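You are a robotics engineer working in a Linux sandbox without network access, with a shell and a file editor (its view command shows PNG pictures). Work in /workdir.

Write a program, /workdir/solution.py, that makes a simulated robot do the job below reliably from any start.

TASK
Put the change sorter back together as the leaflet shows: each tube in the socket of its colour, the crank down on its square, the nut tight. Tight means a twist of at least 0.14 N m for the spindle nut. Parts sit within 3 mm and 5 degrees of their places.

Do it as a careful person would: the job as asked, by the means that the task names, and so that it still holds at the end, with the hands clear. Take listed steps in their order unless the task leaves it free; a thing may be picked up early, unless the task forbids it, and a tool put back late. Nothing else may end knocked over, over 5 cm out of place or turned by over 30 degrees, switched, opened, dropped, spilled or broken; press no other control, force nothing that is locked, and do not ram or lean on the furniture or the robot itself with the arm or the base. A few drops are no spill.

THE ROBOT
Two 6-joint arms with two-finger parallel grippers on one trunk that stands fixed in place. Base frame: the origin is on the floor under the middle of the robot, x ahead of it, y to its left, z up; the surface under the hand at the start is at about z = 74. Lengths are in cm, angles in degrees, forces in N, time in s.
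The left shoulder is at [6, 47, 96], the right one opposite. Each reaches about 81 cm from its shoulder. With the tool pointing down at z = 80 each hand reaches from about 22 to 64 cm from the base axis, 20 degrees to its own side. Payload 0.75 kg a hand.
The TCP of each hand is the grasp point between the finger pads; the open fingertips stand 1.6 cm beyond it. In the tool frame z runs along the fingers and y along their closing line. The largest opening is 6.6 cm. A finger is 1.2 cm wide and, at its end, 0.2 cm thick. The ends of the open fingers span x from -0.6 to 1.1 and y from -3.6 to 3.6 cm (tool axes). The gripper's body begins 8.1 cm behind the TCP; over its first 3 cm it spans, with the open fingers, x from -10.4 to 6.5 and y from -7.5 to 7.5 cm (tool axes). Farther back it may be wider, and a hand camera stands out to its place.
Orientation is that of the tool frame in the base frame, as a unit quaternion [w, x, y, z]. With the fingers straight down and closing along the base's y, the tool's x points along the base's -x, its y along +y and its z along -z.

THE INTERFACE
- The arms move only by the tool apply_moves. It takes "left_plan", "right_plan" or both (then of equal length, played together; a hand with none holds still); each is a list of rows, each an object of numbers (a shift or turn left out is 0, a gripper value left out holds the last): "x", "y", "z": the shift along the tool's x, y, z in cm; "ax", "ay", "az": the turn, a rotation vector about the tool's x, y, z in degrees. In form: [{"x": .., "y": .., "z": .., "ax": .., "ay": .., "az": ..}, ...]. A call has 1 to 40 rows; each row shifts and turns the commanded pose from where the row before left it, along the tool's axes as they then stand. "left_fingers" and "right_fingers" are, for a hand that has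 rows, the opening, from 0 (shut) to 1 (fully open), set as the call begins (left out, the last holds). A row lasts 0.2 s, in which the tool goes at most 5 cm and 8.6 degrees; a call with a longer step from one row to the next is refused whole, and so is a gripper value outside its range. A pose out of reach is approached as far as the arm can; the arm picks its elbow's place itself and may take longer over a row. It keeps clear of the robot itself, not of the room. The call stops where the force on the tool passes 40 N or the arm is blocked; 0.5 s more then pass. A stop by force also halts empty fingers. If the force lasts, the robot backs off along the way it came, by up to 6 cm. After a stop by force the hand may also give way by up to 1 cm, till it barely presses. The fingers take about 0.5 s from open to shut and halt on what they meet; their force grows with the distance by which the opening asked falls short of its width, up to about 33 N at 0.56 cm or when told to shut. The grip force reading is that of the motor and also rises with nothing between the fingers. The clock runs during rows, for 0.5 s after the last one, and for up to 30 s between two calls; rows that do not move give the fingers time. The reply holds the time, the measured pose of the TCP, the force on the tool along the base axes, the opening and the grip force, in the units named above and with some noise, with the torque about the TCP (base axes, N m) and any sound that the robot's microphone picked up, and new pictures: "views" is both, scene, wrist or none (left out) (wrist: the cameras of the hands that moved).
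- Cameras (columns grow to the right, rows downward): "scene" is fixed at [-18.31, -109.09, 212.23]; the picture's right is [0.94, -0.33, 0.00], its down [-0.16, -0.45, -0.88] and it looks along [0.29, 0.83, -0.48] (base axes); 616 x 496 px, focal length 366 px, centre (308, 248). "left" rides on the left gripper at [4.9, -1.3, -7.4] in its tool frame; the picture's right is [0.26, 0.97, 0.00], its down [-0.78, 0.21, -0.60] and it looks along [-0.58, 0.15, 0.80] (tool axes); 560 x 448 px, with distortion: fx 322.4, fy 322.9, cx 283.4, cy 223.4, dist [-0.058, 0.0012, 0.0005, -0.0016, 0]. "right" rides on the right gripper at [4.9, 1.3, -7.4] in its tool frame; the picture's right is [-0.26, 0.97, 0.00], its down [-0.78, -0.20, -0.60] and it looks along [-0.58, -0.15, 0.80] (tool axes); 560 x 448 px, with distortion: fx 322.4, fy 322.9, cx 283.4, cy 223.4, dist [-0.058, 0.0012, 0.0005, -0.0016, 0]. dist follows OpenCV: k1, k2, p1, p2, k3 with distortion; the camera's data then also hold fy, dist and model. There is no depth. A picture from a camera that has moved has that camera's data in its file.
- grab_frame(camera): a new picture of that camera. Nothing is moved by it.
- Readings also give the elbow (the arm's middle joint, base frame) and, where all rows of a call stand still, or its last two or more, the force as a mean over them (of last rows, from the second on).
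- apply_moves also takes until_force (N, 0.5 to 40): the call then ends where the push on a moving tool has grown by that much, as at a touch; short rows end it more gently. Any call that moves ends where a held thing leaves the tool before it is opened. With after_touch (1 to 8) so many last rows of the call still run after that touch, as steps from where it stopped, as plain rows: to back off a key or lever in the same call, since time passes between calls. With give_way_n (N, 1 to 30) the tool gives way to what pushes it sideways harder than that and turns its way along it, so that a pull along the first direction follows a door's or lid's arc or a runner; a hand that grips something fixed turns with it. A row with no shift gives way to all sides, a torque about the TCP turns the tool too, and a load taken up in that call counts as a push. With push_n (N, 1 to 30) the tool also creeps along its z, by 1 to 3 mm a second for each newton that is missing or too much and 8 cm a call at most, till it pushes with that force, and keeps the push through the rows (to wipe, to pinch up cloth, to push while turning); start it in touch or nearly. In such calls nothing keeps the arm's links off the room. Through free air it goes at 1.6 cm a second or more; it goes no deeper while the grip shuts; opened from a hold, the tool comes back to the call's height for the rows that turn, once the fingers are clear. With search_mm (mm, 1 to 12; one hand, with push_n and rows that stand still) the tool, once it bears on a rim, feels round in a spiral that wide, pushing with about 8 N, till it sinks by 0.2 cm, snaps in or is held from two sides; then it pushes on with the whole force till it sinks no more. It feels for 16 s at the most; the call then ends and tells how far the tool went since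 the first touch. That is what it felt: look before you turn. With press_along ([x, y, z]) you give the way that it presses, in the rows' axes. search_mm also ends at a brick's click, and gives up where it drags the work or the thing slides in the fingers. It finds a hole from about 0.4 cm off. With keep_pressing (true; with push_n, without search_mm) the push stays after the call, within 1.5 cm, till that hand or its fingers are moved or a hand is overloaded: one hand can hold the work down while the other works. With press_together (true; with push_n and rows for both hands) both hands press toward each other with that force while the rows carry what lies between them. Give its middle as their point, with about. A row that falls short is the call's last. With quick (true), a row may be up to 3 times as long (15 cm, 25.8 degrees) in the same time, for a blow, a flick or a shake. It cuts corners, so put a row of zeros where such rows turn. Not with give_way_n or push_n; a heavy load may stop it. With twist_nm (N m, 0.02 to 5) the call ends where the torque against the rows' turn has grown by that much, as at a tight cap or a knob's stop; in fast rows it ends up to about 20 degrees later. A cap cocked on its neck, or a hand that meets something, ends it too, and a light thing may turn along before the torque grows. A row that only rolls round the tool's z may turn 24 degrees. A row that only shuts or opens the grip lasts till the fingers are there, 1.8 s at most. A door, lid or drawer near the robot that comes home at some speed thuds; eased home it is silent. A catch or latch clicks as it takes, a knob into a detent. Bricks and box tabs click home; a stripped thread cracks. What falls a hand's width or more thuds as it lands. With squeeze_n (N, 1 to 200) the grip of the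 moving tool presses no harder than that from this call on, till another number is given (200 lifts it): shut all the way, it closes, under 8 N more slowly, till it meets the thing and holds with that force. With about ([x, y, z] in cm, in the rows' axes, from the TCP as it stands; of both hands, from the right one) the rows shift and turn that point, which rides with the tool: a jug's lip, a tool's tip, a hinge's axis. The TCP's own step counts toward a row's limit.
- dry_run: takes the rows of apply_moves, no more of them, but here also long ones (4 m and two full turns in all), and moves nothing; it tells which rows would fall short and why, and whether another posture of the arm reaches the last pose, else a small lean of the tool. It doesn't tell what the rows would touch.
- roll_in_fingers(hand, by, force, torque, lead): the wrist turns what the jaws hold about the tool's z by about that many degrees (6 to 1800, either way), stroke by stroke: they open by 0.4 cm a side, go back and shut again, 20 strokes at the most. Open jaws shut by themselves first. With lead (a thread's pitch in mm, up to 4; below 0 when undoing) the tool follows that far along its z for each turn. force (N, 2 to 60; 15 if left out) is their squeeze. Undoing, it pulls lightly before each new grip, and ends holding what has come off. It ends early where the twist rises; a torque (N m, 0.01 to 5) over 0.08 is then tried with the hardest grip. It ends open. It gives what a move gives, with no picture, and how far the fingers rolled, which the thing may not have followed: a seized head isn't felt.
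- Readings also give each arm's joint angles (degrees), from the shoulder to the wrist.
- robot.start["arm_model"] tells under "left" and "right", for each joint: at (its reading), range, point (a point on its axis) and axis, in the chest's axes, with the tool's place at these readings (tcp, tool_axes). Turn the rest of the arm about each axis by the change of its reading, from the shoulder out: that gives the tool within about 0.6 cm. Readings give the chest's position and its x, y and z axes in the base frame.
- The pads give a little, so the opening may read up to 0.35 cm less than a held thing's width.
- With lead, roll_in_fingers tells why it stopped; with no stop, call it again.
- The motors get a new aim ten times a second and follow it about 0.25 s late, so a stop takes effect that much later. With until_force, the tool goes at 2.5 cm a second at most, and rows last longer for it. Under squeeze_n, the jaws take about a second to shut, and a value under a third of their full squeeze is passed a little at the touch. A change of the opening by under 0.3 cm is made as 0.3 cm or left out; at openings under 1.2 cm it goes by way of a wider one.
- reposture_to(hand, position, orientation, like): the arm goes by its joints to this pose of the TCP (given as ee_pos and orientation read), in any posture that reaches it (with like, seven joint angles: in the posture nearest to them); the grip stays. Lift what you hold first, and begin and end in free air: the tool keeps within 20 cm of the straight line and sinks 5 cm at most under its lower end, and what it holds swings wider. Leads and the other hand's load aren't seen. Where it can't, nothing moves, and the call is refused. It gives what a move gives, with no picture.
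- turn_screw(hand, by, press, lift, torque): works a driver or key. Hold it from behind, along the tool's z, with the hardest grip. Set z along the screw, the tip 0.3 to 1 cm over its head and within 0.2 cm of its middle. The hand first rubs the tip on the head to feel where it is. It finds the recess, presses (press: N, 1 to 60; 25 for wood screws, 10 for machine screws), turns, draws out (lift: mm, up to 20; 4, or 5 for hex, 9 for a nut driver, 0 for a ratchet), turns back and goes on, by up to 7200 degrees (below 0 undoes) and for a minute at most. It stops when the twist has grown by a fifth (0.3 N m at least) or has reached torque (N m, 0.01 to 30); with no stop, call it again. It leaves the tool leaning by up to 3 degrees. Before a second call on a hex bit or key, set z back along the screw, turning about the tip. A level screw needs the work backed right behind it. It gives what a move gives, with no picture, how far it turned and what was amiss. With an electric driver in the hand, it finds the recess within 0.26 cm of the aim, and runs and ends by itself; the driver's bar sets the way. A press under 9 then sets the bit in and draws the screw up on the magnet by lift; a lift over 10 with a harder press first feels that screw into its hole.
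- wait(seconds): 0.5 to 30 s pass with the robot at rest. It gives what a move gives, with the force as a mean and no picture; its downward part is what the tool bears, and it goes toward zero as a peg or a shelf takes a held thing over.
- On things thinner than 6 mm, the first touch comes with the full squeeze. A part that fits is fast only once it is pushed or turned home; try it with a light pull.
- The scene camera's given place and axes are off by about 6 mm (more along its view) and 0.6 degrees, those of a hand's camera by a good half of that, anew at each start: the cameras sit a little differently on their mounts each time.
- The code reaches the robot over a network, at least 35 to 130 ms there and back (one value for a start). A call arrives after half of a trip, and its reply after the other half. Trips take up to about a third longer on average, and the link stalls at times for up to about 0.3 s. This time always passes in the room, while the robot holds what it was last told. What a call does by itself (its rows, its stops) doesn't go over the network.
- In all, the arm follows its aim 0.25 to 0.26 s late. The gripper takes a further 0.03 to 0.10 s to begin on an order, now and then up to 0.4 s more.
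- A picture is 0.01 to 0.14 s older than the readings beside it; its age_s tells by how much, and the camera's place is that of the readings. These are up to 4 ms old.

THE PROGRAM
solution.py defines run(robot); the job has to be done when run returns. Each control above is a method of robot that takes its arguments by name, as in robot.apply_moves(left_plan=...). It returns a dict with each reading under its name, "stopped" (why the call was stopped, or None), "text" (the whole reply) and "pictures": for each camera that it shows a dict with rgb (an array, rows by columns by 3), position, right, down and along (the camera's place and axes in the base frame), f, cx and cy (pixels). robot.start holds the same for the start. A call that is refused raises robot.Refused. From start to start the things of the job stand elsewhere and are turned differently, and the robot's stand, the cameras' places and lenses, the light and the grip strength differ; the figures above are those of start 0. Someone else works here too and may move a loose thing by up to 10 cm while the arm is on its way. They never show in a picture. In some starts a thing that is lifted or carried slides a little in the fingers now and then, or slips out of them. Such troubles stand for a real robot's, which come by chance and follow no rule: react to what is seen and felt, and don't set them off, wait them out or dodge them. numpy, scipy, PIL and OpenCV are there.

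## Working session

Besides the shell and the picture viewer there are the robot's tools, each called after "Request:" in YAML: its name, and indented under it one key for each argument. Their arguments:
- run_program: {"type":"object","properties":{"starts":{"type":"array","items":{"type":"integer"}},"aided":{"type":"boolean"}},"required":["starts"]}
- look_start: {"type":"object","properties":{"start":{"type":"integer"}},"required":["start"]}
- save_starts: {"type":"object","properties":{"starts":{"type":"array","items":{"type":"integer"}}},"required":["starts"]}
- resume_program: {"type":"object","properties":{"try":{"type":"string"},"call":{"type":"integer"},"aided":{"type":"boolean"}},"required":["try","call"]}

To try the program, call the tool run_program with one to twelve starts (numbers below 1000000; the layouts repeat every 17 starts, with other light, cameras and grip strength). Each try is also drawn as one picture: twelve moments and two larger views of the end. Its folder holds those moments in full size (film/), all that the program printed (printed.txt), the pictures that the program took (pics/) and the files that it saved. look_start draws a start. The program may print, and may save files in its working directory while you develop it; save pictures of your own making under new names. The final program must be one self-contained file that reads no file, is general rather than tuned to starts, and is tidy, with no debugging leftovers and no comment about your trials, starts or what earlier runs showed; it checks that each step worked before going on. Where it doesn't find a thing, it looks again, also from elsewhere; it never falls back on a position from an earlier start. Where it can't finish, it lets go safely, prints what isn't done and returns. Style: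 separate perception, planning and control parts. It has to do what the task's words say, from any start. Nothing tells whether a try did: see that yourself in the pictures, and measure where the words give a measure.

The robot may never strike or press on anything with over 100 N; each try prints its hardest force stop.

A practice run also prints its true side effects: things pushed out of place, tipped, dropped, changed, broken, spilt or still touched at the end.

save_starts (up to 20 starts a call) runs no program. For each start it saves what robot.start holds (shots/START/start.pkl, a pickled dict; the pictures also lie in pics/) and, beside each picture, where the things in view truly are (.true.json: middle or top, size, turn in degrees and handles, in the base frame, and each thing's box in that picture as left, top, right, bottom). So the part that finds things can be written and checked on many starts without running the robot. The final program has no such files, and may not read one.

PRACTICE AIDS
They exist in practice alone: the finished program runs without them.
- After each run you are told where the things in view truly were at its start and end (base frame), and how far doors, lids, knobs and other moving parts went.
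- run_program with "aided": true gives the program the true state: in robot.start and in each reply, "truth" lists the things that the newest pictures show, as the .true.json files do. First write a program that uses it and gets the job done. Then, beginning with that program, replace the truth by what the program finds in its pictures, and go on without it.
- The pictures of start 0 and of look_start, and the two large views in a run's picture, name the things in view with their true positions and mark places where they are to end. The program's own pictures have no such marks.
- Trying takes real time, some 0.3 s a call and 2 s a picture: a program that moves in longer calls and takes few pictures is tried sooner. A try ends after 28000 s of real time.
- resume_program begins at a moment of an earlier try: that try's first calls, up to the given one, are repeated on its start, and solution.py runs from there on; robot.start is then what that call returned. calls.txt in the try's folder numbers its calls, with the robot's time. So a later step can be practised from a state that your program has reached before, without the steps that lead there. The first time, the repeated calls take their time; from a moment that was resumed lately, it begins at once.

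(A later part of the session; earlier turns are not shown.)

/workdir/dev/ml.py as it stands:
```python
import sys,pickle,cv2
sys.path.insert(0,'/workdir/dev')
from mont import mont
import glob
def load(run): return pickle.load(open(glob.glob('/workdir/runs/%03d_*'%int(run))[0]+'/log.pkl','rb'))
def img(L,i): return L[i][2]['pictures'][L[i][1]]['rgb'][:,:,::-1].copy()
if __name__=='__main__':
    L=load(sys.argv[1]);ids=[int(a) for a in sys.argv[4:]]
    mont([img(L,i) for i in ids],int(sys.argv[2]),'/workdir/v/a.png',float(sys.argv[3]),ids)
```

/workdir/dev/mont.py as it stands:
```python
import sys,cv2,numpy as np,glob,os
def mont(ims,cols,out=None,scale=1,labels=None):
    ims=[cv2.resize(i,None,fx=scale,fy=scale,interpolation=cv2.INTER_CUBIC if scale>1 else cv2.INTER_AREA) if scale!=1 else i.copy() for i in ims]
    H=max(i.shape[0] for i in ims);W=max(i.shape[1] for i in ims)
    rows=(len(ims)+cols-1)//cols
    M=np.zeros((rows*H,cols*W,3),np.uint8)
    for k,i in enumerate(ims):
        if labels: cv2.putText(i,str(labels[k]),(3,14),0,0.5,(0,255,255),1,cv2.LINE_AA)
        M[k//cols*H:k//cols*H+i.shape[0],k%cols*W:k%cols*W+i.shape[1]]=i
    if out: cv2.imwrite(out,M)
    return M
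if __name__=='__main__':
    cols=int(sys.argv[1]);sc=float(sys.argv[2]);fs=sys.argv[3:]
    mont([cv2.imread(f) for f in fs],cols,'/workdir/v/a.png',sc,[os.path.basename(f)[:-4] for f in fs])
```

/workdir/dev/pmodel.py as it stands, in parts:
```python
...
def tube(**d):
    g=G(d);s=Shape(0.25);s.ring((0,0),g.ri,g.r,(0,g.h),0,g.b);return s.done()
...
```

```bash
mkdir -p /workdir/src && cd /workdir && df -h /workdir | tail -1 && cat > src/a_geometry.py <<'E'
"""Puts the change sorter together: tubes, shield, rail, bowl, disc, crank, nut.

Lengths are in cm and angles in degrees. A pose is a 4 x 4 matrix; a twist is a
shift followed by a rotation vector in radians.
"""
from collections import namedtuple
from itertools import product

import cv2
import numpy as np
from scipy.spatial.transform import Rotation


# =============================================================================
# Geometry
# =============================================================================

def turn(axis, degrees):
    """Pose, or array of poses, turned about a coordinate axis."""
    angle = np.radians(degrees)
    i, j = {'x': (1, 2), 'y': (2, 0), 'z': (0, 1)}[axis]
    pose = np.tile(np.eye(4), np.shape(angle) + (1, 1))
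    pose[..., i, i] = pose[..., j, j] = np.cos(angle)
    pose[..., j, i] = np.sin(angle)
    pose[..., i, j] = -np.sin(angle)
    return pose


def shift(x=0.0, y=0.0, z=0.0):
    """Pose, or array of poses, shifted along the coordinate axes."""
    offset = np.stack(np.broadcast_arrays(x, y, z), -1)
    pose = np.tile(np.eye(4), offset.shape[:-1] + (1, 1))
    pose[..., :3, 3] = offset
    return pose


def inverse(pose):
    return np.linalg.inv(pose)


def transform(pose, points):
    """Points (n x 3) carried by a pose, or by each of an array of poses."""
    return points @ np.swapaxes(pose[..., :3, :3], -1, -2) + pose[..., None, :3, 3]


def twist_pose(twist):
    pose = shift(*twist[:3])
    pose[:3, :3] = cv2.Rodrigues(np.array(twist[3:], float))[0]
    return pose


def pose_twist(pose):
    return np.r_[pose[:3, 3], Rotation.from_matrix(pose[:3, :3]).as_rotvec()]


def adjoint(pose):
    """Matrix that takes a twist from the axes of a pose to those of its parent."""
    rotation = pose[:3, :3]
    matrix = np.zeros((6, 6))
    matrix[:3, :3] = matrix[3:, 3:] = rotation
    matrix[:3, 3:] = np.cross(pose[:3, 3], rotation.T).T
    return matrix


def gap(first, second):
    """Distance and angle between two poses."""
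    twist = pose_twist(inverse(first) @ second)
    return np.linalg.norm(twist[:3]), np.degrees(np.linalg.norm(twist[3:]))


def yaw_of(pose):
    return np.degrees(np.arctan2(pose[1, 0], pose[0, 0]))


def lean_of(pose):
    """Angle between the z axis of a pose and the vertical."""
    return np.degrees(np.arccos(np.clip(pose[..., 2, 2], -1, 1)))


def wrap(degrees, period=360):
    return (degrees + period / 2) % period - period / 2


def unit(vectors):
    return vectors / np.maximum(np.linalg.norm(vectors, axis=-1, keepdims=True), 1e-9)


def stiffness(lengths, angles):
    """Information matrix of a twist with these standard deviations."""
    spread = np.r_[np.broadcast_to(lengths, 3), np.radians(np.broadcast_to(angles, 3))]
    return np.diag(spread ** -2.0)


Box = namedtuple('Box', 'x y z colour bevel', defaults=[0.03])
Ring = namedtuple('Ring', 'centre inner outer z colour bevel', defaults=[0.03])
Hole = namedtuple('Hole', 'centre radius z')
Outline = namedtuple('Outline', 'points tangents outward rim colours probes')


class Shape:
    """A rigid body made of boxes and upright rings, sampled along its edges."""

    def __init__(self, step, *pieces):
        self.step = step
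        self.edges, self.walls, self.boxes, self.rings = [], [], [], []
        for piece in pieces:
            {Box: self._add_box, Ring: self._add_ring, Hole: self._add_hole}[type(piece)](*piece)
        self.edges = np.vstack(self.edges)
        self.walls = np.vstack(self.walls or [np.zeros((0, 5))])
        self.boxes = np.reshape(self.boxes, (-1, 8))
        self.rings = np.reshape(self.rings, (-1, 7))
        points = self.edges[:, :3]
        self.centre = (points.min(0) + points.max(0)) / 2
        self.radius = np.linalg.norm(points - self.centre, axis=1).max()
        self.height = points[:, 2].max()
        self.samples = points[np.unique(np.round(points / 1.3), axis=0, return_index=True)[1]]

    def _stations(self, low, high):
        count = max(1, round((high - low) / self.step))
        return low + (np.arange(count) + 0.5) / count * (high - low)

    def _add_edge(self, points, tangent, first_normal, second_normal, bevel, colour):
        vectors = np.broadcast_arrays(points, tangent, first_normal, second_normal)
        self.edges.append(np.hstack([*vectors, np.tile([bevel, colour], (len(points), 1))]))

    def _add_box(self, x, y, z, colour, bevel):
        limits, axes = np.sort([x, y, z], axis=1).astype(float), np.eye(3)
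        self.boxes.append([*limits[:, 0], *limits[:, 1], bevel, colour])
        for along, i, j in product(range(3), (0, 1), (0, 1)):
            u, v = (along + 1) % 3, (along + 2) % 3
            low, high = limits[along]
            if high - low >= 0.35:
                points = (self._stations(low + bevel, high - bevel)[:, None] * axes[along]
                          + limits[u, i] * axes[u] + limits[v, j] * axes[v])
                self._add_edge(points, axes[along], (2 * i - 1) * axes[u], (2 * j - 1) * axes[v],
                               bevel, colour)

    def _add_circle(self, centre, radius, z, up, outward, bevel, colour):
        count = max(14, round(2 * np.pi * radius / self.step))
        radial = turn('z', np.arange(count) * 360 / count)[:, :3, 0]
        self._add_edge(np.r_[centre, z] + radius * radial, np.cross([0, 0, 1], radial),
                       [0, 0, up], outward * radial, bevel, colour)

    def _add_ring(self, centre, inner, outer, z, colour, bevel):
        self.rings.append([*centre, *z, inner, outer, bevel])
        for level, up in zip(z, (-1, 1)):
            self._add_circle(centre, outer, level, up, 1, bevel, colour)
            if inner > 0:
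                self._add_circle(centre, inner, level, up, -1, 0, ANY)
        levels = self._stations(z[0] + bevel, z[1] - bevel)
        self.walls.append([[*centre, level, outer, colour] for level in levels])

    def _add_hole(self, centre, radius, z):
        self._add_circle(centre, radius, z, 1, -1, 0, ANY)

    def outline(self, eye):
        """Edge points that face the eye; rim marks those on a silhouette."""
        points, tangents, first, second, bevel, colours = np.split(self.edges, [3, 6, 9, 12, 13], 1)
        sight = unit(eye - points)
        faces = np.stack([(first * sight).sum(1) > 0, (second * sight).sum(1) > 0])
        rim, facing = faces[0] != faces[1], faces.any(0)
        middle = unit(first + second)
        outward = unit(np.cross(tangents, sight))
        outward *= np.sign((outward * middle).sum(1, keepdims=True))
        points = points + bevel * (np.where(rim[:, None], outward, middle) - first - second)
        probes = points + (0.04 + 0.3 * bevel) * middle
        groups = [[column[facing] for column in (points, tangents, outward, rim, colours[:, 0], probes)]]

        offset = eye[:2] - self.walls[:, :2]
        ratio = self.walls[:, 3] / np.maximum(np.linalg.norm(offset, axis=1), 1e-6)
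        walls, offset, ratio = self.walls[ratio < 0.83], offset[ratio < 0.83], ratio[ratio < 0.83]
        for side in (-1, 1):
            angle = np.arctan2(offset[:, 1], offset[:, 0]) + side * np.arccos(ratio)
            outward = np.c_[np.cos(angle), np.sin(angle), 0 * angle]
            points = walls[:, :3] + walls[:, 3:4] * outward
            groups.append([points, np.tile([0, 0, 1.0], (len(walls), 1)), outward,
                           np.ones(len(walls), bool), walls[:, 4], points + 0.04 * outward])
        return Outline(*map(np.concatenate, zip(*groups)))

    def hides(self, points, eye):
        """Which of the points this body hides from the eye."""
        ray = eye - points
        ray[np.abs(ray) < 1e-9] = 1e-9
        hidden = np.zeros(len(points), bool)
        for box in self.boxes[self.boxes[:, 7] != GLASS]:
            inset = 0.3 * box[6]
            low, high = (box[:3] + inset - points) / ray, (box[3:6] - inset - points) / ray
            hidden |= (np.maximum(np.minimum(low, high).max(1), 0)
                       < np.minimum(np.maximum(low, high).min(1), 1))
        a = (ray[:, :2] ** 2).sum(1)
        for x, y, bottom, top, inner, outer, bevel in self.rings:
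            offset = points[:, :2] - [x, y]
            b, c = (offset * ray[:, :2]).sum(1), (offset ** 2).sum(1)
            root = np.sqrt(np.maximum(b * b - a * (c - outer ** 2), 0))
            low = (bottom + 0.3 * bevel - points[:, 2]) / ray[:, 2]
            high = (top - 0.3 * bevel - points[:, 2]) / ray[:, 2]
            enter = np.maximum(np.maximum(np.minimum(low, high), (-b - root) / a), 0)
            leave = np.minimum(np.minimum(np.maximum(low, high), (-b + root) / a), 1)
            widest = np.maximum(a * enter ** 2 + 2 * b * enter, a * leave ** 2 + 2 * b * leave) + c
            hidden |= (enter < leave) & (widest > inner ** 2)
        return hidden

    def distance(self, points):
        """Signed distance from each point to the body."""
        def outside(excess):
            return np.linalg.norm(np.maximum(excess, 0), axis=1) + np.minimum(excess.max(1), 0)

        nearest = np.full(len(points), np.inf)
        for box in self.boxes:
            nearest = np.minimum(nearest, outside(np.maximum(box[:3] - points, points - box[3:6])))
        for x, y, bottom, top, inner, outer, _ in self.rings:
            radial = np.hypot(points[:, 0] - x, points[:, 1] - y)
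            excess = np.c_[np.maximum(radial - outer, inner - radial if inner else -outer),
                           np.maximum(bottom - points[:, 2], points[:, 2] - top)]
            nearest = np.minimum(nearest, outside(excess))
        return nearest

E
cat > src/c_robot.py <<'E'

# =============================================================================
# Model of the robot
# =============================================================================

HANDS = ('left', 'right')
OTHER_HAND = {'left': 'right', 'right': 'left'}
SIDE = {'left': 1, 'right': -1}
SHOULDER = {'left': np.array([6, 47, 96.0]), 'right': np.array([6, -47, 96.0])}
ELBOW_OFFSET, LINK_LENGTH, HAND_LENGTH = 5.955, 30.0, 19.975
JOINT_AXES = 'zyyzyz'
LINKS = [shift(), shift(ELBOW_OFFSET, 0, LINK_LENGTH), shift(z=LINK_LENGTH),
         shift(), shift(), shift(z=HAND_LENGTH)]
# The working range keeps away from the joint stops and the singular postures.
JOINT_LOW = np.array([-110, -70, 24, -115, 10, -168.0])
JOINT_HIGH = np.array([110, 66, 150, 115, 121, 168.0])
FULL_OPENING = 6.6
DOWN = turn('y', 180)
CAMERA_MOUNT = {'left': twist_pose([4.8351, -1.3047, -7.3153, -0.5433, -0.4182, 1.2638]),
                'right': twist_pose([4.8365, 1.3097, -7.4198, -0.4483, -0.5821, 1.7600])}

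# Sections of a finger: z, then the spans in x and, from the pad outward, in y.
FINGER_SECTIONS = np.array([[1.62, -0.26, 0.74, 0.00, 0.15], [-3.5, -2.10, 1.80, 0.50, 2.47],
                            [-4.4, -2.50, 2.60, 0.55, 2.55], [-5.1, -2.70, 2.65, 0.55, 2.55],
                            [-7.3, -2.00, 1.90, 0.55, 2.55]])
# Balls that cover the gripper's body and the wrist: x, y, z, radius.
BODY_BALLS = np.array(
    [(x, y, -8.6, 1.8) for x in (-1.1, 1.5) for y in np.linspace(-6.4, 6.4, 7)]
    + [(x, y, z, 1.7) for x, z in ((5.4, -8.0), (4.0, -9.5)) for y in (-1.4, 1.4)]
    + [(x, y, -11.7, 2.7) for x in (-9.7, -7.2, -4.7) for y in (-1.0, 1.0)]
    + [(-0.7, 0, -12.0, 3.6), (0, 0, -16.0, 4.0), (0, 0, -20.0, 4.2)])


def chain(hand, joints):
    """Frames of the six joints, and the tool's pose, at these joint angles."""
    frames, pose = [], shift(*SHOULDER[hand])
    for axis, angle, link in zip(JOINT_AXES, np.moveaxis(joints, -1, 0), LINKS):
        frames.append(pose @ turn(axis, angle))
        pose = frames[-1] @ link
    return frames, pose


def tool_pose(hand, joints):
    return chain(hand, joints)[1]


def joint_twists(frames):
    """Twist of the tool, in base axes, for one degree of each joint."""
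    axes = [frame[:3, 'xyz'.index(axis)] for frame, axis in zip(frames, JOINT_AXES)]
    points = [frame[:3, 3] for frame in frames]
    return np.radians(np.c_[np.cross(points, axes), axes].T)


def solve_joints(hand, pose):
    """Joint angles for a pose or an array of poses; beyond reach, the elbow's is negative."""
    wrist = pose[..., :3, 3] - HAND_LENGTH * pose[..., :3, 2] - SHOULDER[hand]
    upper, kink = np.hypot(ELBOW_OFFSET, LINK_LENGTH), np.arctan2(ELBOW_OFFSET, LINK_LENGTH)
    cosine = ((wrist ** 2).sum(-1) - upper ** 2 - LINK_LENGTH ** 2) / (2 * upper * LINK_LENGTH)
    bend = np.arccos(np.clip(cosine, -1, 1))
    waist = np.degrees(np.arctan2(wrist[..., 1], wrist[..., 0]))
    shoulder = np.degrees(np.arctan2(np.hypot(wrist[..., 0], wrist[..., 1]), wrist[..., 2]) - kink
                          - np.arctan2(LINK_LENGTH * np.sin(bend), upper + LINK_LENGTH * np.cos(bend)))
    elbow = np.degrees(bend + kink)
    rest = turn('y', -shoulder - elbow) @ turn('z', -waist) @ pose
    return np.stack([waist, shoulder, np.where(cosine < 1, elbow, -1),
                     np.degrees(np.arctan2(rest[..., 1, 2], rest[..., 0, 2])), lean_of(rest),
                     np.degrees(np.arctan2(rest[..., 2, 1], -rest[..., 2, 0]))], -1)


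def joint_margin(joints):
    """Degrees left to the nearest end of the working range."""
    return np.minimum(joints - JOINT_LOW, JOINT_HIGH - joints).min(-1)


def joint_loads(joints):
    """Lever of the arm's weight at each joint, as a share of its greatest."""
    q = np.radians(np.moveaxis(joints, -1, 0))
    upper, fore = np.sin(q[1] + 0.2), np.sin(q[1] + q[2])
    reach = np.cos(q[1] + q[2]) * np.cos(q[3]) * np.sin(q[4]) + fore * np.cos(q[4])
    roll = -fore * np.sin(q[3]) * np.sin(q[4])
    pitch = fore * np.cos(q[3]) * np.cos(q[4]) + np.cos(q[1] + q[2]) * np.sin(q[4])
    return np.stack([0 * fore, 0.55 * upper + 0.38 * fore + 0.07 * reach,
                     0.85 * fore + 0.15 * reach, roll, pitch, 0 * fore], -1)


def finger_corners(opening, levels):
    """Corners of both fingers' sections at these levels, as finger x level x corner x 3."""
    z, *spans = FINGER_SECTIONS[::-1].T
    x_low, x_high, y_low, y_high = (np.interp(levels, z, span) for span in spans)
    corners = np.array([[x, y + opening / 2, levels]
                        for x in (x_low, (x_low + x_high) / 2, x_high) for y in (y_low, y_high)])
    corners = corners.transpose(2, 0, 1)
    return np.stack([corners, corners * [1, -1, 1]])


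def hand_balls(opening):
    """Balls, in the tool's axes, that cover the whole hand."""
    tips = finger_corners(opening, np.r_[1.62:-3:-0.65, -3.5:-7.5:-0.9]).reshape(-1, 3)
    return np.vstack([np.c_[tips, np.interp(-tips[:, 2], [-1.6, 1, 5], [0, 0.05, 0.4])], BODY_BALLS])


def arm_balls(hand, joints, carried):
    """Centres and radii of balls on the arm's links and of those that the tool carries."""
    frames, tool = chain(hand, joints)
    shoulder, elbow, wrist = (frames[i][..., None, :3, 3] for i in (1, 2, 3))
    share = np.linspace(0, 1, 7)[:-1, None]
    centres = [transform(tool, carried[:, :3]), elbow + share * (wrist - elbow),
               shoulder + share[3:] * (elbow - shoulder)]
    return np.concatenate(centres, -2), np.r_[carried[:, 3], np.full(9, 4.0)]


def read_joints(hand, reply):
    """Joint angles that best fit all of a reply's rounded readings."""
    waist, shoulder, _, elbow, roll, pitch, spin = reply[hand + '_joint angles']
    sign = -SIDE[hand]
    joints = np.array([sign * waist, shoulder, elbow, sign * roll, pitch, sign * spin])
    frames, tool = chain(hand, joints)
    twists = joint_twists(frames)
    rows, misses = [np.eye(6) / 0.04], [np.zeros(6)]
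    for key, point, used in (('_ee_pos', tool[:3, 3], 6), ('_elbow', frames[2][:3, 3], 2)):
        motion = twists[:3] + np.cross(twists[3:].T, point).T
        rows.append(motion * (np.arange(6) < used) / 0.015)
        misses.append((reply[hand + key] - point) / 0.015)
    return joints + np.linalg.lstsq(np.vstack(rows), np.concatenate(misses), rcond=None)[0]

E
python3 - <<'E'
import sys;sys.path.insert(0,'/workdir/dev')
exec(open('/workdir/src/a_geometry.py').read());exec(open('/workdir/src/c_robot.py').read())
from ml import load
np.set_printoptions(precision=3,suppress=True,linewidth=200)
L=load(10)
for tag,q,r,g in L[:26:2]:
    j=read_joints('right',r);print(j-q,tool_pose('right',j)[:3,3]-r['right_ee_pos'],chain('right',j)[0][2][:3,3]-r['right_elbow'])
j=read_joints('left',L[0][2]);print(j,solve_joints('left',tool_pose('left',j)),tool_pose('left',j)[:3,3],L[0][2]['left_ee_pos'])
L=load(4)
for l in L[:6]+L[20:26]:
    h=l[1];p=l[2]['pictures'][h];C=np.eye(4);C[:3,:3]=np.c_[p['right'],p['down'],p['along']];C[:3,3]=p['position']
    print(h,pose_twist(inverse(tool_pose(h,read_joints(h,l[3]))@CAMERA_MOUNT[h])@C))
E
```

```text
/dev/vda        252G  1.7G   80G   2% /
[ 0.003 -0.349 -0.236  0.612  0.308 -0.207] [-0.002  0.011 -0.001] [-0.018 -0.031 -0.033]
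[-0.002 -0.346 -0.159  0.609  0.29  -0.207] [-0.011  0.007  0.002] [-0.016 -0.032 -0.034]
[ 0.018 -0.297 -0.157  0.616  0.304 -0.207] [-0.001  0.009 -0.006] [ 0.008 -0.016  0.04 ]
[ 0.003 -0.275 -0.046  0.609  0.221 -0.207] [ 0.005  0.017 -0.013] [ 0.018 -0.015  0.032]
[ 0.004 -0.26  -0.015  0.609  0.228 -0.207] [ 0.006  0.017 -0.006] [ 0.023 -0.012  0.027]
[ 0.007 -0.26   0.021  0.611  0.185 -0.207] [-0.011  0.006 -0.003] [ 0.023 -0.011  0.027]
[ 0.004 -0.247  0.042  0.609  0.188 -0.207] [-0.012  0.007  0.003] [ 0.028 -0.009  0.023]
[ 0.008 -0.239  0.056  0.611  0.19  -0.207] [-0.012  0.005  0.007] [ 0.03  -0.006  0.02 ]
[-0.014 -0.242  0.079  0.627  0.209 -0.207] [0.001 0.002 0.004] [ 0.033 -0.013  0.021]
[-0.035 -0.2    0.051  0.651  0.215 -0.207] [ 0.014 -0.006 -0.01 ] [-0.038 -0.     0.007]
[-0.038 -0.193  0.068  0.65   0.22  -0.207] [ 0.015 -0.005 -0.007] [-0.036  0.     0.005]
[-0.035 -0.154  0.055  0.651  0.207 -0.207] [ 0.009 -0.009 -0.003] [-0.022  0.009 -0.008]
[-0.034 -0.149  0.128  0.652  0.184 -0.207] [-0.    -0.015  0.001] [-0.02   0.011 -0.01 ]
[-49.912   6.5    75.379  -0.017  99.37  -49.7  ] [-49.912   6.5    75.379  -0.017  99.37  -49.7  ] [ 30.838  17.483 109.401] [30.84, 17.47, 109.4]
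right [-0.13  -0.027 -0.058 -0.001  0.001 -0.   ]
right [-0.136 -0.048 -0.023 -0.002  0.002 -0.001]
right [-0.157 -0.016 -0.015 -0.001  0.002  0.001]
right [-0.155 -0.012 -0.027 -0.001  0.001 -0.001]
right [-0.125  0.024  0.053 -0.001  0.001  0.001]
right [-0.135  0.025  0.002 -0.001  0.001 -0.001]
left [-0.004  0.079 -0.005 -0.001  0.    -0.003]
left [-0.053  0.043 -0.012  0.     0.    -0.001]
left [-0.012  0.075  0.017  0.    -0.001 -0.002]
left [-0.047  0.012 -0.018 -0.001  0.    -0.002]
left [ 0.005  0.045  0.005  0.    -0.    -0.001]
left [-0.052 -0.042 -0.033 -0.     0.002 -0.001]
```

```bash
cd /workdir && sed -i 's|    for key, point, used in ((._ee_pos., tool\[:3, 3\], 6), (._elbow., frames\[2\]\[:3, 3\], 2)):|    for key, point, used, spread in (('"'"'_ee_pos'"'"', tool[:3, 3], 6, 0.01),\n                                     ('"'"'_elbow'"'"', frames[2][:3, 3], 2, 0.04)):|; s|(np.arange(6) < used) / 0.015|(np.arange(6) < used) / spread|; s|- point) / 0.015|- point) / spread|' src/c_robot.py && tail -12 src/c_robot.py && cat > src/b_parts.py <<'E'

# =============================================================================
# Models of the parts
# =============================================================================
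# Each part's frame has its origin on the underside and z up. On the base, x runs
# along the row of sockets and -y is the front.

ANY, GLASS, TEAL, GREEN, RED, BLUE, ORANGE, YELLOW, CREAM, BLACK, BRASS, WOOD, STEEL = range(13)

PLATE_TOP, POST_TOP, TOWER_TOP = 1.70, 9.46, 11.47
SOCKET_Y, SOCKET_TOP, SLOT_Y = -5.31, 2.74, -7.90
SPINDLE, SPINDLE_TOP = (0, 1.73), 19.0
PIN_X, PIN_TOP = 8.41, 10.8
TUBE_HEIGHT, BOWL_FLOOR, HUB_TOP, SQUARE_TOP = 7.48, 0.43, 4.57, 5.37
# Colour, place of the socket along the row, and radius of each tube.
TUBES = {'penny tube': (RED, -2.00, 1.19), 'nickel tube': (BLUE, 1.71, 1.30),
         'dime tube': (GREEN, -5.60, 1.135), 'quarter tube': (ORANGE, 5.60, 1.455)}
ROUND = 15

# pose: the tool in the part's frame; width: of the part between the pads;
# opening: of the fingers on the way in; cost: how much it is to be avoided.
Grasp = namedtuple('Grasp', 'pose width opening cost')
# symmetry: the turn about z that leaves the part the same; key: a colour to seek
# it by, and where on the part that colour lies.
Part = namedtuple('Part', 'shape symmetry key grasps', defaults=[()])


def pinches(point, heading, width, opening, depth, cost=0.0, steepest=50):
    """Grasps that close across the heading and lean along it, with the point on the pads."""
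    grasps = []
    for way, lean in product((0, 180), range(-steepest, steepest + 1, 5)):
        if abs(lean) > 20 or lean % 10 == 0:
            pose = (shift(*point) @ turn('z', heading + way) @ turn('y', -lean) @ DOWN
                    @ shift(-0.2 * depth, 0, -depth))
            grasps.append(Grasp(pose, width, opening, cost + (lean / 30) ** 2 + 0.3 * (lean < 0)))
    return grasps


def base_part():
    pieces = [Box((-9.5, 9.5), (-8.97, 8.97), (0, PLATE_TOP), TEAL, 0.4),
              Box((-3.41, 3.41), (-2.62, 8.43), (1.1, TOWER_TOP + 0.02), TEAL, 0.5),
              Ring(SPINDLE, 0, 0.39, (TOWER_TOP - 0.3, 18.6), STEEL, 0.25)]
    for colour, x, radius in TUBES.values():
        pieces.append(Ring((x, SOCKET_Y), radius + 0.057, radius + 0.36, (PLATE_TOP, SOCKET_TOP), colour, 0))
    for side in (-1, 1):
        post = (1.4, POST_TOP)
        pieces += [Box((side * 0.91, side * 1.5), (7.25, 8.33), (TOWER_TOP - 0.3, 12.14), TEAL, 0.08),
                   Box((side * 7.73, side * 8.27), (-7.66, -4.21), post, TEAL),
                   Box((side * 7.73, side * 8.27), (-8.79, -8.15), post, TEAL),
                   Box((side * 8.27, side * 9.11), (-8.79, -4.21), post, TEAL),
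                   Ring((side * PIN_X, SOCKET_Y + 0.02), 0, 0.29, (POST_TOP - 0.2, 10.6), STEEL, 0.2)]
    return Part(Shape(0.45, *pieces), 360, (TEAL, (0, 0.5, 4.5)))


def tube_part(colour, radius):
    shape = Shape(0.25, Ring((0, 0), radius - 0.2, radius, (0, TUBE_HEIGHT), colour, 0.04))
    grasps = pinches((0, 0, TUBE_HEIGHT - 0.9), 0, 2 * radius, 2 * radius + 2.2, 0.6, steepest=70)
    return Part(shape, ROUND, (colour, (0, 0, TUBE_HEIGHT / 2)), grasps)


def stand_part():
    blocks = [Box((x * 4.71, x * 6.27), (y * 0.275, y * 1.03), (0.25, 2.15), WOOD)
              for x, y in product((-1, 1), repeat=2)]
    plate = Box((-7.5, 7.5), (-2.97, 2.97), (0, 0.35), WOOD)
    return Part(Shape(0.3, plate, *blocks), 180, (WOOD, (0, 0, 0.5)))


def shield_part():
    shape = Shape(0.25, Box((-8.2, 8.2), (-0.2, 0.2), (6.8, 7.6), BLACK),
                  Box((-8.2, 8.2), (-0.15, 0.15), (0, 6.8), GLASS, 0))
    grasps = [grasp for x in (0, -2, 2, -4, 4, -5.5, 5.5)
              for grasp in pinches((x, 0, 7.0), 0, 0.4, 2.6, 0.5, (x / 4) ** 2, 70)]
    return Part(shape, 180, (BLACK, (0, 0, 7.2)), grasps)


def rail_part():
    holes = [Hole((x, 0.83), radius - 0.205, 0.47) for _, x, radius in TUBES.values()]
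    holes += [Hole((side * PIN_X, 0.83), 0.37, 0.47) for side in (-1, 1)]
    shape = Shape(0.3, Box((-9.1, 9.1), (-2.57, 2.57), (0, 0.47), STEEL),
                  Box((-9.1, 9.1), (-2.57, -2.21), (0.45, 1.6), YELLOW),
                  Box((-9.1, 9.1), (2.29, 2.57), (0.37, 1.29), STEEL), *holes)
    grasps = [grasp for x in (0, -2.5, 2.5, -5, 5)
              for grasp in pinches((x, -2.39, 1.2), 0, 0.36, 2.2, 1.1, (x / 4) ** 2)]
    return Part(shape, 360, (YELLOW, (0, -2.39, 1.2)), grasps)


def bowl_part():
    spout = [Box((-1.53, 1.53), (-7.44, -7.16), (0, 1.34), RED),
             Box((-1.43, 1.43), (-7.34, -5.0), (0, 0.3), RED, 0)]
    spout += [Box((side * 1.26, side * 1.53), (-7.44, -5.0), (0, 1.34), RED) for side in (-1, 1)]
    shape = Shape(0.3, Ring((0, 0), 4.915, 5.25, (0, 3.8), CREAM, 0.04),
                  Ring((0, 0), 0.476, 5.0, (0, BOWL_FLOOR), CREAM, 0),
                  Box((-0.79, 0.79), (5.0, 6.6), (0, 0.45), CREAM), *spout)
    grasps = [grasp for angle in range(0, 360, 15)
              for grasp in pinches(turn('z', angle)[:3, :3] @ [5.08, 0, 2.8], angle + 90, 0.34, 2.6, 0.6)]
    return Part(shape, 360, (CREAM, (0, 0, 2.2)), grasps)


def disc_part():
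    shape = Shape(0.22, Ring((0, 0), 0, 4.6, (0, 0.41), BLACK),
                  Ring((0, 0), 0, 1.52, (0.2, HUB_TOP), BLACK),
                  Box((-0.9, 0.9), (-0.9, 0.9), (HUB_TOP - 0.2, SQUARE_TOP), STEEL),
                  Hole((0, 0), 0.47, SQUARE_TOP))
    return Part(shape, ROUND, (BLACK, (0, 0, 0.8)), pinches((0, 0, 3.6), 0, 3.05, 5.2, 0.6, steepest=60))


def crank_part():
    frame = [box for side in (-1, 1)
             for box in (Box((side * 0.99, side * 1.6), (-1.6, 1.6), (0, 0.78), STEEL),
                         Box((-0.99, 0.99), (side * 0.99, side * 1.6), (0, 0.78), STEEL))]
    shape = Shape(0.2, Box((1.6, 6.42), (-0.59, 0.59), (0, 0.75), STEEL),
                  Ring((5.64, 0), 0, 0.69, (0.75, 3.12), RED, 0.08),
                  Ring((-3.1, 0), 0, 1.57, (0, 0.79), STEEL), *frame)
    return Part(shape, 360, (RED, (5.64, 0, 2.0)), pinches((0, 0, 0.5), 0, 3.2, 5.0, 1.25))


def nut_part():
    shape = Shape(0.14, Ring((0, 0), 0.45, 1.4, (0, 1.19), BRASS))
    return Part(shape, ROUND, (BRASS, (0, 0, 0.8)), pinches((0, 0, 0.75), 0, 2.8, 4.6, 1.05))


PARTS = {'base': base_part(),
         **{name: tube_part(colour, radius) for name, (colour, _, radius) in TUBES.items()},
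         'stand': stand_part(), 'shield': shield_part(), 'rail': rail_part(), 'bowl': bowl_part(),
         'disc': disc_part(), 'crank': crank_part(), 'nut': nut_part()}

# host: the part that takes it; pose: its place in the host's frame; travel: how far
# above that place the two first meet; turns: the turn about z between equal places.
Seat = namedtuple('Seat', 'host pose travel turns')
DISC_LEVEL = TOWER_TOP + BOWL_FLOOR
NUT_LEVEL = DISC_LEVEL + SQUARE_TOP
# In the leaflet's order.
SEATS = {
    **{name: Seat('base', shift(x, SOCKET_Y, PLATE_TOP), SOCKET_TOP - PLATE_TOP, ROUND)
       for name, (_, x, _) in TUBES.items()},
    'shield': Seat('base', shift(0, SLOT_Y, PLATE_TOP), POST_TOP - PLATE_TOP, 180),
    'rail': Seat('base', shift(0, SOCKET_Y - 0.81, POST_TOP), PIN_TOP - POST_TOP, 360),
    'bowl': Seat('base', shift(*SPINDLE, TOWER_TOP), SPINDLE_TOP - TOWER_TOP, 360),
    'disc': Seat('base', shift(*SPINDLE, DISC_LEVEL), SPINDLE_TOP - DISC_LEVEL, ROUND),
    'crank': Seat('disc', shift(z=HUB_TOP), SPINDLE_TOP - DISC_LEVEL - HUB_TOP, 90),
    'nut': Seat('base', shift(*SPINDLE, NUT_LEVEL), SPINDLE_TOP - NUT_LEVEL, ROUND),
}

E
python3 - <<'E'
import re
s=open('/workdir/src/c_robot.py').read().replace("DOWN = turn('y', 180)\n","")
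open('/workdir/src/c_robot.py','w').write(s)
s=open('/workdir/src/a_geometry.py').read().replace("def inverse(pose):","DOWN = turn('y', 180)\n\n\ndef inverse(pose):")
open('/workdir/src/a_geometry.py','w').write(s)
E
cat > src/e_planning.py <<'E'

# =============================================================================
# Planning
# =============================================================================

APPROACH = 7.0      # how far behind a grasp the hand stops to look
HOVER = 1.2         # how far above its first touch a part is held to be looked at
RELEASE_GAP = 0.7   # how much wider than a part the fingers open to let it go

Transfer = namedtuple('Transfer', 'cost hand grasp source target')


class Obstacles:
    """The table, and the bodies and balls that a hand has to keep clear of."""

    def __init__(self, table, bodies, balls=None):
        self.table, self.bodies, self.balls = table, bodies, balls

    def clearance(self, centres, radii):
        """Least gap, up to 3 cm, that each set of balls leaves to the obstacles."""
        points = centres.reshape(-1, 3)
        radii = np.broadcast_to(radii, centres.shape[:-1]).ravel()
        gaps = np.minimum(points[:, 2] - self.table + 0.4 - radii, 3.0)
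        for shape, pose in self.bodies:
            local = transform(inverse(pose), points)
            near = np.flatnonzero(((local > shape.low - 3 - radii[:, None])
                                   & (local < shape.high + 3 + radii[:, None])).all(1))
            gaps[near] = np.minimum(gaps[near], shape.distance(local[near]) - radii[near])
        if self.balls is not None:
            for centre, radius in zip(*self.balls):
                gaps = np.minimum(gaps, np.linalg.norm(points - centre, axis=1) - radii - radius - 3.0)
        return gaps.reshape(centres.shape[:-1]).min(-1)

    def arm_clearance(self, hand, joints, carried):
        return self.clearance(*arm_balls(hand, joints, carried))


def equivalents(pose, period):
    """The pose turned about its z by each multiple of the period."""
    return pose @ turn('z', np.arange(0, 360, period))


def posture_cost(hand, tools):
    """Cost of holding the tool at these poses: infinite out of reach, high near its ends."""
    joints = solve_joints(hand, tools)
    margin = joint_margin(joints)
    cost = np.maximum(1 - margin / 25, 0) ** 2 * 3 + (joints[..., 3] / 90) ** 2
    return np.where(margin > 2, cost, np.inf)


def station_costs(hand, grasps, poses, rise, openings=None, obstacles=None):
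    """Cost of each grasp (rows) on a part at each pose (columns), with the way to and from it."""
    tools = poses[None] @ np.array([grasp.pose for grasp in grasps])[:, None]
    stops = np.array([tools, tools @ shift(z=-2.5), tools @ shift(z=-APPROACH), shift(z=rise) @ tools])
    costs = posture_cost(hand, stops).max(0)
    if obstacles is not None:
        for opening in np.unique(openings):
            chosen = np.isfinite(costs) & (openings == opening)[:, None]
            joints = solve_joints(hand, stops[:, chosen])
            room = obstacles.arm_clearance(hand, joints, hand_balls(opening)).min(0)
            costs[chosen] += np.where(room > 0.02, 4 * np.maximum(1 - room / 0.8, 0) ** 2, np.inf)
    return costs


def plan_transfer(part, source, targets, rise, obstacles):
    """The best hand and grasp to take a part from its pose to one of the targets."""
    sources = equivalents(source, part.symmetry)
    wide = np.array([grasp.opening for grasp in part.grasps])
    narrow = np.array([max(grasp.width + RELEASE_GAP, 1.3) for grasp in part.grasps])
    best = Transfer(np.inf, None, None, None, None)
    for hand in HANDS:
        picks = station_costs(hand, part.grasps, sources, 4.0, wide, obstacles)
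        usable = np.flatnonzero(np.isfinite(picks.min(1)))
        if len(usable):
            grasps, picks = [part.grasps[i] for i in usable], picks[usable]
            places = station_costs(hand, grasps, targets, rise, narrow[usable], obstacles)
            costs = 0.5 * picks.min(1) + places.min(1) + [grasp.cost for grasp in grasps]
            i = costs.argmin()
            if costs[i] < best.cost:
                best = Transfer(costs[i], hand, grasps[i], sources[picks[i].argmin()],
                                targets[places[i].argmin()])
    return best

E
python3 - <<'E'
s=open('/workdir/src/a_geometry.py').read()
s=s.replace("""        self.centre = (points.min(0) + points.max(0)) / 2
        self.radius = np.linalg.norm(points - self.centre, axis=1).max()
        self.height = points[:, 2].max()
""","""        self.low, self.high = points.min(0), points.max(0)
        self.centre = (self.low + self.high) / 2
""")
open('/workdir/src/a_geometry.py','w').write(s)
E
cat > dev/lib.py <<'E'
"""dev: loads the src modules into one namespace"""
import os;os.environ['OMP_NUM_THREADS']=os.environ['OPENBLAS_NUM_THREADS']='1'
import glob,sys,time,pickle
sys.path.insert(0,'/workdir/dev')
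for _f in sorted(glob.glob('/workdir/src/*.py')): exec(compile(open(_f).read(),_f,'exec'))
np.set_printoptions(precision=2,suppress=True,linewidth=200)
TRUE={'change sorter base':'base','front shield':'shield','coin rail':'rail','hopper bowl':'bowl','pocket disc':'disc','hand crank':'crank','spindle nut':'nut','shield stand':'stand'}
def true_poses(things):
    out={}
    for t in things:
        n=TRUE.get(t['name'],t['name']);T=shift(*t['centre'][:2],t['foot_top_z'][0])@turn('z',t['yaw'])
        out[n]=T@{'bowl':shift(y=0.45),'crank':shift(x=-0.88)}.get(n,shift())
    if 'shield' in out and 'stand' not in out: out['stand']=out['shield']@shift(z=-.4)
    return out
def layout(s):
    import json
    return true_poses([t for c in ('scene','left','right') for t in json.load(open(f'/workdir/shots/{s%17}/pics/000_{c}.true.json'))['things']])
E
cat > dev/t_plan.py <<'E'
from lib import *
for s in range(17):
    W=layout(s);W.pop('leaflet',None);line='%2d '%s;t0=time.time()
    for n,seat in SEATS.items():
        ob=Obstacles(74,[(PARTS[k].shape,T) for k,T in W.items() if k!=n])
        tg=equivalents(W[seat.host]@seat.pose,seat.turns)
        p=plan_transfer(PARTS[n],W[n],tg,seat.travel+HOVER+.5,ob)
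        if p.hand is None: line+='| %-17s'%(n[:3]+' NONE');W[n]=tg[0];continue
        tl=180-lean_of(p.grasp.pose);tl*=-np.sign(p.grasp.pose[2,0]) if tl>1 else 1
        line+='| %-17s'%('%s %s%3.0f x%.0f %.1f'%(n[:3],p.hand[0],tl,p.grasp.pose[0,3] if n in('rail','shield') else 0,p.cost));W[n]=p.target
    print(line,'%.0fs'%(time.time()-t0),flush=True)
E
cd dev && python3 t_plan.py
```

```text
    sign = -SIDE[hand]
    joints = np.array([sign * waist, shoulder, elbow, sign * roll, pitch, sign * spin])
    frames, tool = chain(hand, joints)
    twists = joint_twists(frames)
    rows, misses = [np.eye(6) / 0.04], [np.zeros(6)]
    for key, point, used, spread in (('_ee_pos', tool[:3, 3], 6, 0.01),
                                     ('_elbow', frames[2][:3, 3], 2, 0.04)):
        motion = twists[:3] + np.cross(twists[3:].T, point).T
        rows.append(motion * (np.arange(6) < used) / spread)
        misses.append((reply[hand + key] - point) / spread)
    return joints + np.linalg.lstsq(np.vstack(rows), np.concatenate(misses), rcond=None)[0]

 0 | pen l 10 x0 0.1  | nic l-30 x0 2.4  | dim l  0 x0 0.4  | qua l 20 x0 1.9  | shi l  0 x0 2.5  | rai l  0 x0 0.0  | bow NONE         | dis r 35 x0 1.6  | cra r 35 x0 3.1  | nut l 20 x0 4.7   6s
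 1 | pen NONE         | nic NONE         | dim NONE         | qua NONE         | shi NONE         | rai NONE         | bow NONE         | dis r 40 x0 2.1  | cra r 35 x0 3.4  | nut r 35 x0 5.2   3s
 2 | pen l 20 x0 0.5  | nic l-30 x0 2.5  | dim l 20 x0 4.4  | qua l 10 x0 0.3  | shi l  0 x0 2.8  | rai l  0 x0 0.1  | bow r  0 x0 0.0  | dis r 10 x0 0.2  | cra r  0 x0 1.1  | nut r  0 x0 2.4   6s
 3 | pen l 10 x0 0.2  | nic l 25 x0 3.5  | dim l 10 x0 0.2  | qua r 20 x0 2.1  | shi l  0 x-4 3.0 | rai l  0 x-0 0.1 | bow r 45 x0 3.2  | dis r 50 x0 3.7  | cra l 20 x0 4.2  | nut r-45 x0 8.3   5s
 4 | pen l 20 x0 0.5  | nic l 25 x0 2.7  | dim l 20 x0 4.3  | qua l  0 x0 0.2  | shi l  0 x0 2.9  | rai l  0 x0 0.1  | bow r 20 x0 1.2  | dis r 25 x0 0.7  | cra r 20 x0 3.0  | nut r 20 x0 3.5   6s
 5 | pen r 10 x0 0.3  | nic r 20 x0 2.7  | dim l 10 x0 0.6  | qua NONE         | shi l 10 x-4 4.3 | rai l 10 x-2 1.0 | bow r 20 x0 2.3  | dis r 20 x0 0.5  | cra r 10 x0 3.6  | nut r 20 x0 3.5   6s
 6 | pen l 25 x0 1.2  | nic NONE         | dim r 35 x0 6.9  | qua r 25 x0 3.1  | shi NONE         | rai l 20 x-3 2.2 | bow r 40 x0 2.9  | dis r 45 x0 2.8  | cra r 40 x0 4.9  | nut r 45 x0 6.0   3s
 7 | pen l 10 x0 0.1  | nic l-20 x0 4.3  | dim l 10 x0 0.2  | qua l 10 x0 3.1  | shi l  0 x-4 3.2 | rai l 10 x0 0.1  | bow r 25 x0 1.1  | dis r 30 x0 1.2  | cra r 30 x0 2.6  | nut r 30 x0 4.3   5s
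 8 | pen l 30 x0 1.8  | nic l 35 x0 5.7  | dim NONE         | qua NONE         | shi NONE         | rai r 20 x3 1.1  | bow r 35 x0 1.6  | dis r 35 x0 1.8  | cra r 35 x0 3.1  | nut r 35 x0 4.7   3s
 9 | pen r 25 x0 1.2  | nic r 35 x0 3.6  | dim l 10 x0 1.4  | qua r 20 x0 3.0  | shi l 10 x-4 4.4 | rai l 20 x-0 1.7 | bow r 35 x0 1.6  | dis r 35 x0 1.7  | cra r 35 x0 3.1  | nut r 35 x0 4.8   5s
10 | pen r 20 x0 1.1  | nic r 30 x0 3.0  | dim l 10 x0 0.4  | qua NONE         | shi l  0 x-4 3.7 | rai l 10 x-2 0.7 | bow r 30 x0 1.2  | dis r 35 x0 1.5  | cra r 30 x0 2.7  | nut r 30 x0 4.4   5s
11 | pen l 20 x0 0.5  | nic l 30 x0 3.8  | dim l 10 x0 0.8  | qua NONE         | shi NONE         | rai l 10 x0 0.4  | bow r 40 x0 3.5  | dis r 45 x0 2.7  | cra r 40 x0 4.9  | nut r 40 x0 5.5   4s
12 | pen l 10 x0 0.1  | nic l-30 x0 2.5  | dim l 10 x0 0.3  | qua l  0 x0 0.7  | shi NONE         | rai l  0 x-0 0.0 | bow NONE         | dis NONE         | cra l 40 x0 4.6  | nut l 25 x0 4.7   5s
13 | pen l 10 x0 0.1  | nic l 20 x0 3.3  | dim l  0 x0 0.1  | qua NONE         | shi l  0 x0 2.6  | rai l  0 x0 0.0  | bow NONE         | dis r 35 x0 1.5  | cra l 10 x0 1.9  | nut r-35 x0 6.2   5s
14 | pen l 25 x0 1.4  | nic r 30 x0 2.8  | dim l 20 x0 2.9  | qua r 25 x0 2.3  | shi NONE         | rai l 20 x-3 2.0 | bow r 35 x0 1.6  | dis r 35 x0 1.8  | cra r 35 x0 3.3  | nut r 35 x0 4.8   4s
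15 | pen l 10 x0 0.3  | nic l 20 x0 4.4  | dim l 10 x0 0.3  | qua NONE         | shi l  0 x-4 3.0 | rai l 10 x0 0.2  | bow NONE         | dis r 40 x0 2.6  | cra l 25 x0 2.5  | nut r-40 x0 7.0   5s
16 | pen l 20 x0 1.2  | nic l 30 x0 2.6  | dim l 30 x0 4.8  | qua l 10 x0 0.2  | shi l 10 x0 3.4  | rai l 10 x-0 0.3 | bow r 40 x0 3.0  | dis r 40 x0 2.1  | cra r 35 x0 3.2  | nut r 35 x0 4.9   5s
```

```bash
cd /workdir
python3 - <<'E'
s=open('/workdir/src/b_parts.py').read()
s=s.replace("""TUBES = {'penny tube': (RED, -2.00, 1.19), 'nickel tube': (BLUE, 1.71, 1.30),
         'dime tube': (GREEN, -5.60, 1.135), 'quarter tube': (ORANGE, 5.60, 1.455)}""","""TUBES = {'quarter tube': (ORANGE, 5.60, 1.455), 'dime tube': (GREEN, -5.60, 1.135),
         'nickel tube': (BLUE, 1.71, 1.30), 'penny tube': (RED, -2.00, 1.19)}""")
s=s.replace("pinches((0, 0, TUBE_HEIGHT - 0.9), 0, 2 * radius, 2 * radius + 2.2, 0.6, steepest=70)","pinches((0, 0, TUBE_HEIGHT - 0.7), 0, 2 * radius, 2 * radius + 2.2, 0.8, steepest=70)")
open('/workdir/src/b_parts.py','w').write(s)
s=open('/workdir/src/e_planning.py').read().replace("RELEASE_GAP = 0.7","RELEASE_GAP = 0.5")
open('/workdir/src/e_planning.py','w').write(s)
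E
cd dev; python3 t_plan.py | cut -c1-85; cat > t2.py <<'E'
from lib import *
def show(s,n,h,which):
    W=layout(s);P=PARTS[n];seat=SEATS[n]
    T=equivalents(W[n],P.symmetry) if which=='pick' else equivalents(W['base']@seat.pose,seat.turns)
    out=[]
    for g in P.grasps:
        for t in T:
            tool=t@g.pose;st=np.array([tool,tool@shift(z=-APPROACH),shift(z=4 if which=='pick' else seat.travel+1.7)@tool]);q=solve_joints(h,st)
            if q[:,2].min()>18 and 180-lean_of(g.pose)>=0 and g.pose[2,0]<=0.01 and t[:3,:3].dot(g.pose[:3,2])[1]<=0.01: out.append((round(g.pose[0,3]),round(180-lean_of(g.pose)),q[0].round(),q[2].round()))
    print(s,n,h,which,len(out))
    for o in out[::max(1,len(out)//14)]: print(o)
show(1,'shield','left','pick');show(1,'shield','left','place')
E
python3 t2.py
```

```text
 0 | qua l 20 x0 1.4  | dim l  0 x0 0.2  | nic l 10 x0 3.0  | pen l 10 x0 2.3  | shi 
 1 | qua r 35 x0 5.1  | dim l 35 x0 6.6  | nic NONE         | pen NONE         | shi 
 2 | qua l 10 x0 0.2  | dim l-25 x0 2.5  | nic l-35 x0 2.5  | pen l 20 x0 2.7  | shi 
 3 | qua r 20 x0 2.0  | dim l 10 x0 0.1  | nic l 25 x0 2.6  | pen l 10 x0 2.4  | shi 
 4 | qua l  0 x0 0.1  | dim l 30 x0 2.6  | nic l 30 x0 2.6  | pen l 20 x0 2.7  | shi 
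 5 | qua l 35 x0 5.1  | dim l 10 x0 0.5  | nic l 35 x0 2.6  | pen r 10 x0 2.5  | shi 
 6 | qua r 25 x0 3.4  | dim r 40 x0 4.2  | nic NONE         | pen l 30 x0 4.2  | shi 
 7 | qua l 30 x0 4.4  | dim l 10 x0 0.2  | nic l 30 x0 2.5  | pen l 10 x0 2.4  | shi 
 8 | qua l 45 x0 6.0  | dim l 40 x0 6.7  | nic l 40 x0 2.9  | pen l 30 x0 4.2  | shi 
 9 | qua r 20 x0 3.0  | dim l 20 x0 1.2  | nic r-35 x0 3.1  | pen r 25 x0 3.3  | shi 
10 | qua l 35 x0 4.8  | dim l 10 x0 0.3  | nic l 35 x0 2.6  | pen r 25 x0 3.6  | shi 
11 | qua l-30 x0 4.3  | dim l 10 x0 0.7  | nic l 30 x0 2.4  | pen l 20 x0 2.7  | shi 
12 | qua l  0 x0 0.6  | dim l 10 x0 0.2  | nic l-30 x0 2.3  | pen l 10 x0 2.3  | shi 
13 | qua NONE         | dim l  0 x0 0.0  | nic l-30 x0 2.5  | pen l 10 x0 2.3  | shi 
14 | qua r 20 x0 1.9  | dim l 20 x0 2.3  | nic l 40 x0 2.7  | pen l 30 x0 4.4  | shi 
15 | qua l 30 x0 4.5  | dim l 10 x0 0.2  | nic l 30 x0 2.5  | pen l 10 x0 2.5  | shi 
16 | qua l 10 x0 0.1  | dim l 30 x0 2.8  | nic l 10 x0 3.5  | pen l 20 x0 4.0  | shi 
1 shield left pick 60
(0, 50, array([-11.,  73.,  25., -49.,  64.,  79.]), array([-11.,  70.,  24., -48.,  67.,  75.]))
(0, 70, array([ -8.,  73.,  37., -77.,  62., 103.]), array([ -8.,  68.,  40., -76.,  62., 100.]))
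(0, 65, array([ -8.,  72.,  36., -71.,  61.,  98.]), array([ -8.,  67.,  38., -70.,  62.,  95.]))
(-2, 55, array([ -8.,  68.,  38., -59.,  61.,  91.]), array([ -8.,  64.,  39., -57.,  63.,  87.]))
(-2, 60, array([-11.,  77.,  23., -61.,  62.,  85.]), array([-11.,  72.,  25., -60.,  63.,  83.]))
(2, 65, array([-10.,  77.,  27., -69.,  61.,  92.]), array([-10.,  71.,  30., -68.,  62.,  90.]))
(2, 55, array([ -8.,  68.,  38., -59.,  61.,  91.]), array([ -8.,  64.,  39., -57.,  63.,  87.]))
(-4, 35, array([-11.,  70.,  25., -33.,  71.,  70.]), array([-11.,  69.,  19., -32.,  77.,  67.]))
(-4, 55, array([ -6.,  65.,  44., -60.,  61.,  94.]), array([ -6.,  61.,  45., -58.,  63.,  91.]))
(4, 35, array([-11.,  70.,  25., -33.,  71.,  70.]), array([-11.,  69.,  19., -32.,  77.,  67.]))
(4, 55, array([ -6.,  65.,  44., -60.,  61.,  94.]), array([ -6.,  61.,  45., -58.,  63.,  91.]))
(-6, 35, array([ -9.,  66.,  33., -34.,  68.,  74.]), array([ -9.,  64.,  30., -33.,  73.,  71.]))
(-6, 55, array([ -5.,  63.,  48., -61.,  61.,  97.]), array([ -5.,  59.,  48., -59.,  63.,  93.]))
(6, 35, array([ -9.,  66.,  33., -34.,  68.,  74.]), array([ -9.,  64.,  30., -33.,  73.,  71.]))
(6, 55, array([ -5.,  63.,  48., -61.,  61.,  97.]), array([ -5.,  59.,  48., -59.,  63.,  93.]))
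1 shield left place 24
(-2, 60, array([-63.,  74.,  27.,  61.,  56., -83.]), array([-63.,  67.,  23.,  55.,  62., -71.]))
(-2, 65, array([-63.,  73.,  31.,  69.,  54., -90.]), array([-63.,  64.,  31.,  64.,  58., -80.]))
(-2, 70, array([-64.,  74.,  34.,  77.,  55., -97.]), array([-64.,  63.,  36.,  72.,  57., -88.]))
(2, 60, array([-63.,  74.,  27.,  61.,  56., -83.]), array([-63.,  67.,  23.,  55.,  62., -71.]))
(2, 65, array([-63.,  73.,  31.,  69.,  54., -90.]), array([-63.,  64.,  31.,  64.,  58., -80.]))
(2, 70, array([-64.,  74.,  34.,  77.,  55., -97.]), array([-64.,  63.,  36.,  72.,  57., -88.]))
(-4, 55, array([-63.,  69.,  34.,  56.,  56., -82.]), array([-63.,  63.,  28.,  51.,  63., -71.]))
(-4, 60, array([-64.,  68.,  38.,  65.,  55., -89.]), array([-64.,  60.,  36.,  59.,  60., -79.]))
(-4, 65, array([-65.,  69.,  41.,  73.,  54., -97.]), array([-65.,  60.,  40.,  67.,  58., -86.]))
(-4, 70, array([ -65.,   70.,   42.,   80.,   55., -103.]), array([-65.,  59.,  44.,  75.,  57., -93.]))
(4, 55, array([-63.,  69.,  34.,  56.,  56., -82.]), array([-63.,  63.,  28.,  51.,  63., -71.]))
(4, 60, array([-64.,  68.,  38.,  65.,  55., -89.]), array([-64.,  60.,  36.,  59.,  60., -79.]))
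(4, 65, array([-65.,  69.,  41.,  73.,  54., -97.]), array([-65.,  60.,  40.,  67.,  58., -86.]))
(4, 70, array([ -65.,   70.,   42.,   80.,   55., -103.]), array([-65.,  59.,  44.,  75.,  57., -93.]))
(-6, 50, array([-64.,  66.,  36.,  50.,  57., -79.]), array([-64.,  61.,  29.,  45.,  66., -68.]))
(-6, 55, array([-65.,  66.,  41.,  58.,  55., -86.]), array([-65.,  58.,  37.,  53.,  62., -75.]))
(-6, 60, array([-65.,  66.,  44.,  66.,  54., -93.]), array([-65.,  57.,  42.,  60.,  59., -82.]))
(-6, 65, array([ -66.,   66.,   46.,   74.,   55., -100.]), array([-66.,  57.,  46.,  68.,  58., -89.]))
(-6, 70, array([ -67.,   67.,   47.,   81.,   56., -106.]), array([-67.,  57.,  48.,  76.,  58., -96.]))
(6, 50, array([-64.,  66.,  36.,  50.,  57., -79.]), array([-64.,  61.,  29.,  45.,  66., -68.]))
(6, 55, array([-65.,  66.,  41.,  58.,  55., -86.]), array([-65.,  58.,  37.,  53.,  62., -75.]))
(6, 60, array([-65.,  66.,  44.,  66.,  54., -93.]), array([-65.,  57.,  42.,  60.,  59., -82.]))
(6, 65, array([ -66.,   66.,   46.,   74.,   55., -100.]), array([-66.,  57.,  46.,  68.,  58., -89.]))
(6, 70, array([ -67.,   67.,   47.,   81.,   56., -106.]), array([-67.,  57.,  48.,  76.,  58., -96.]))
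```

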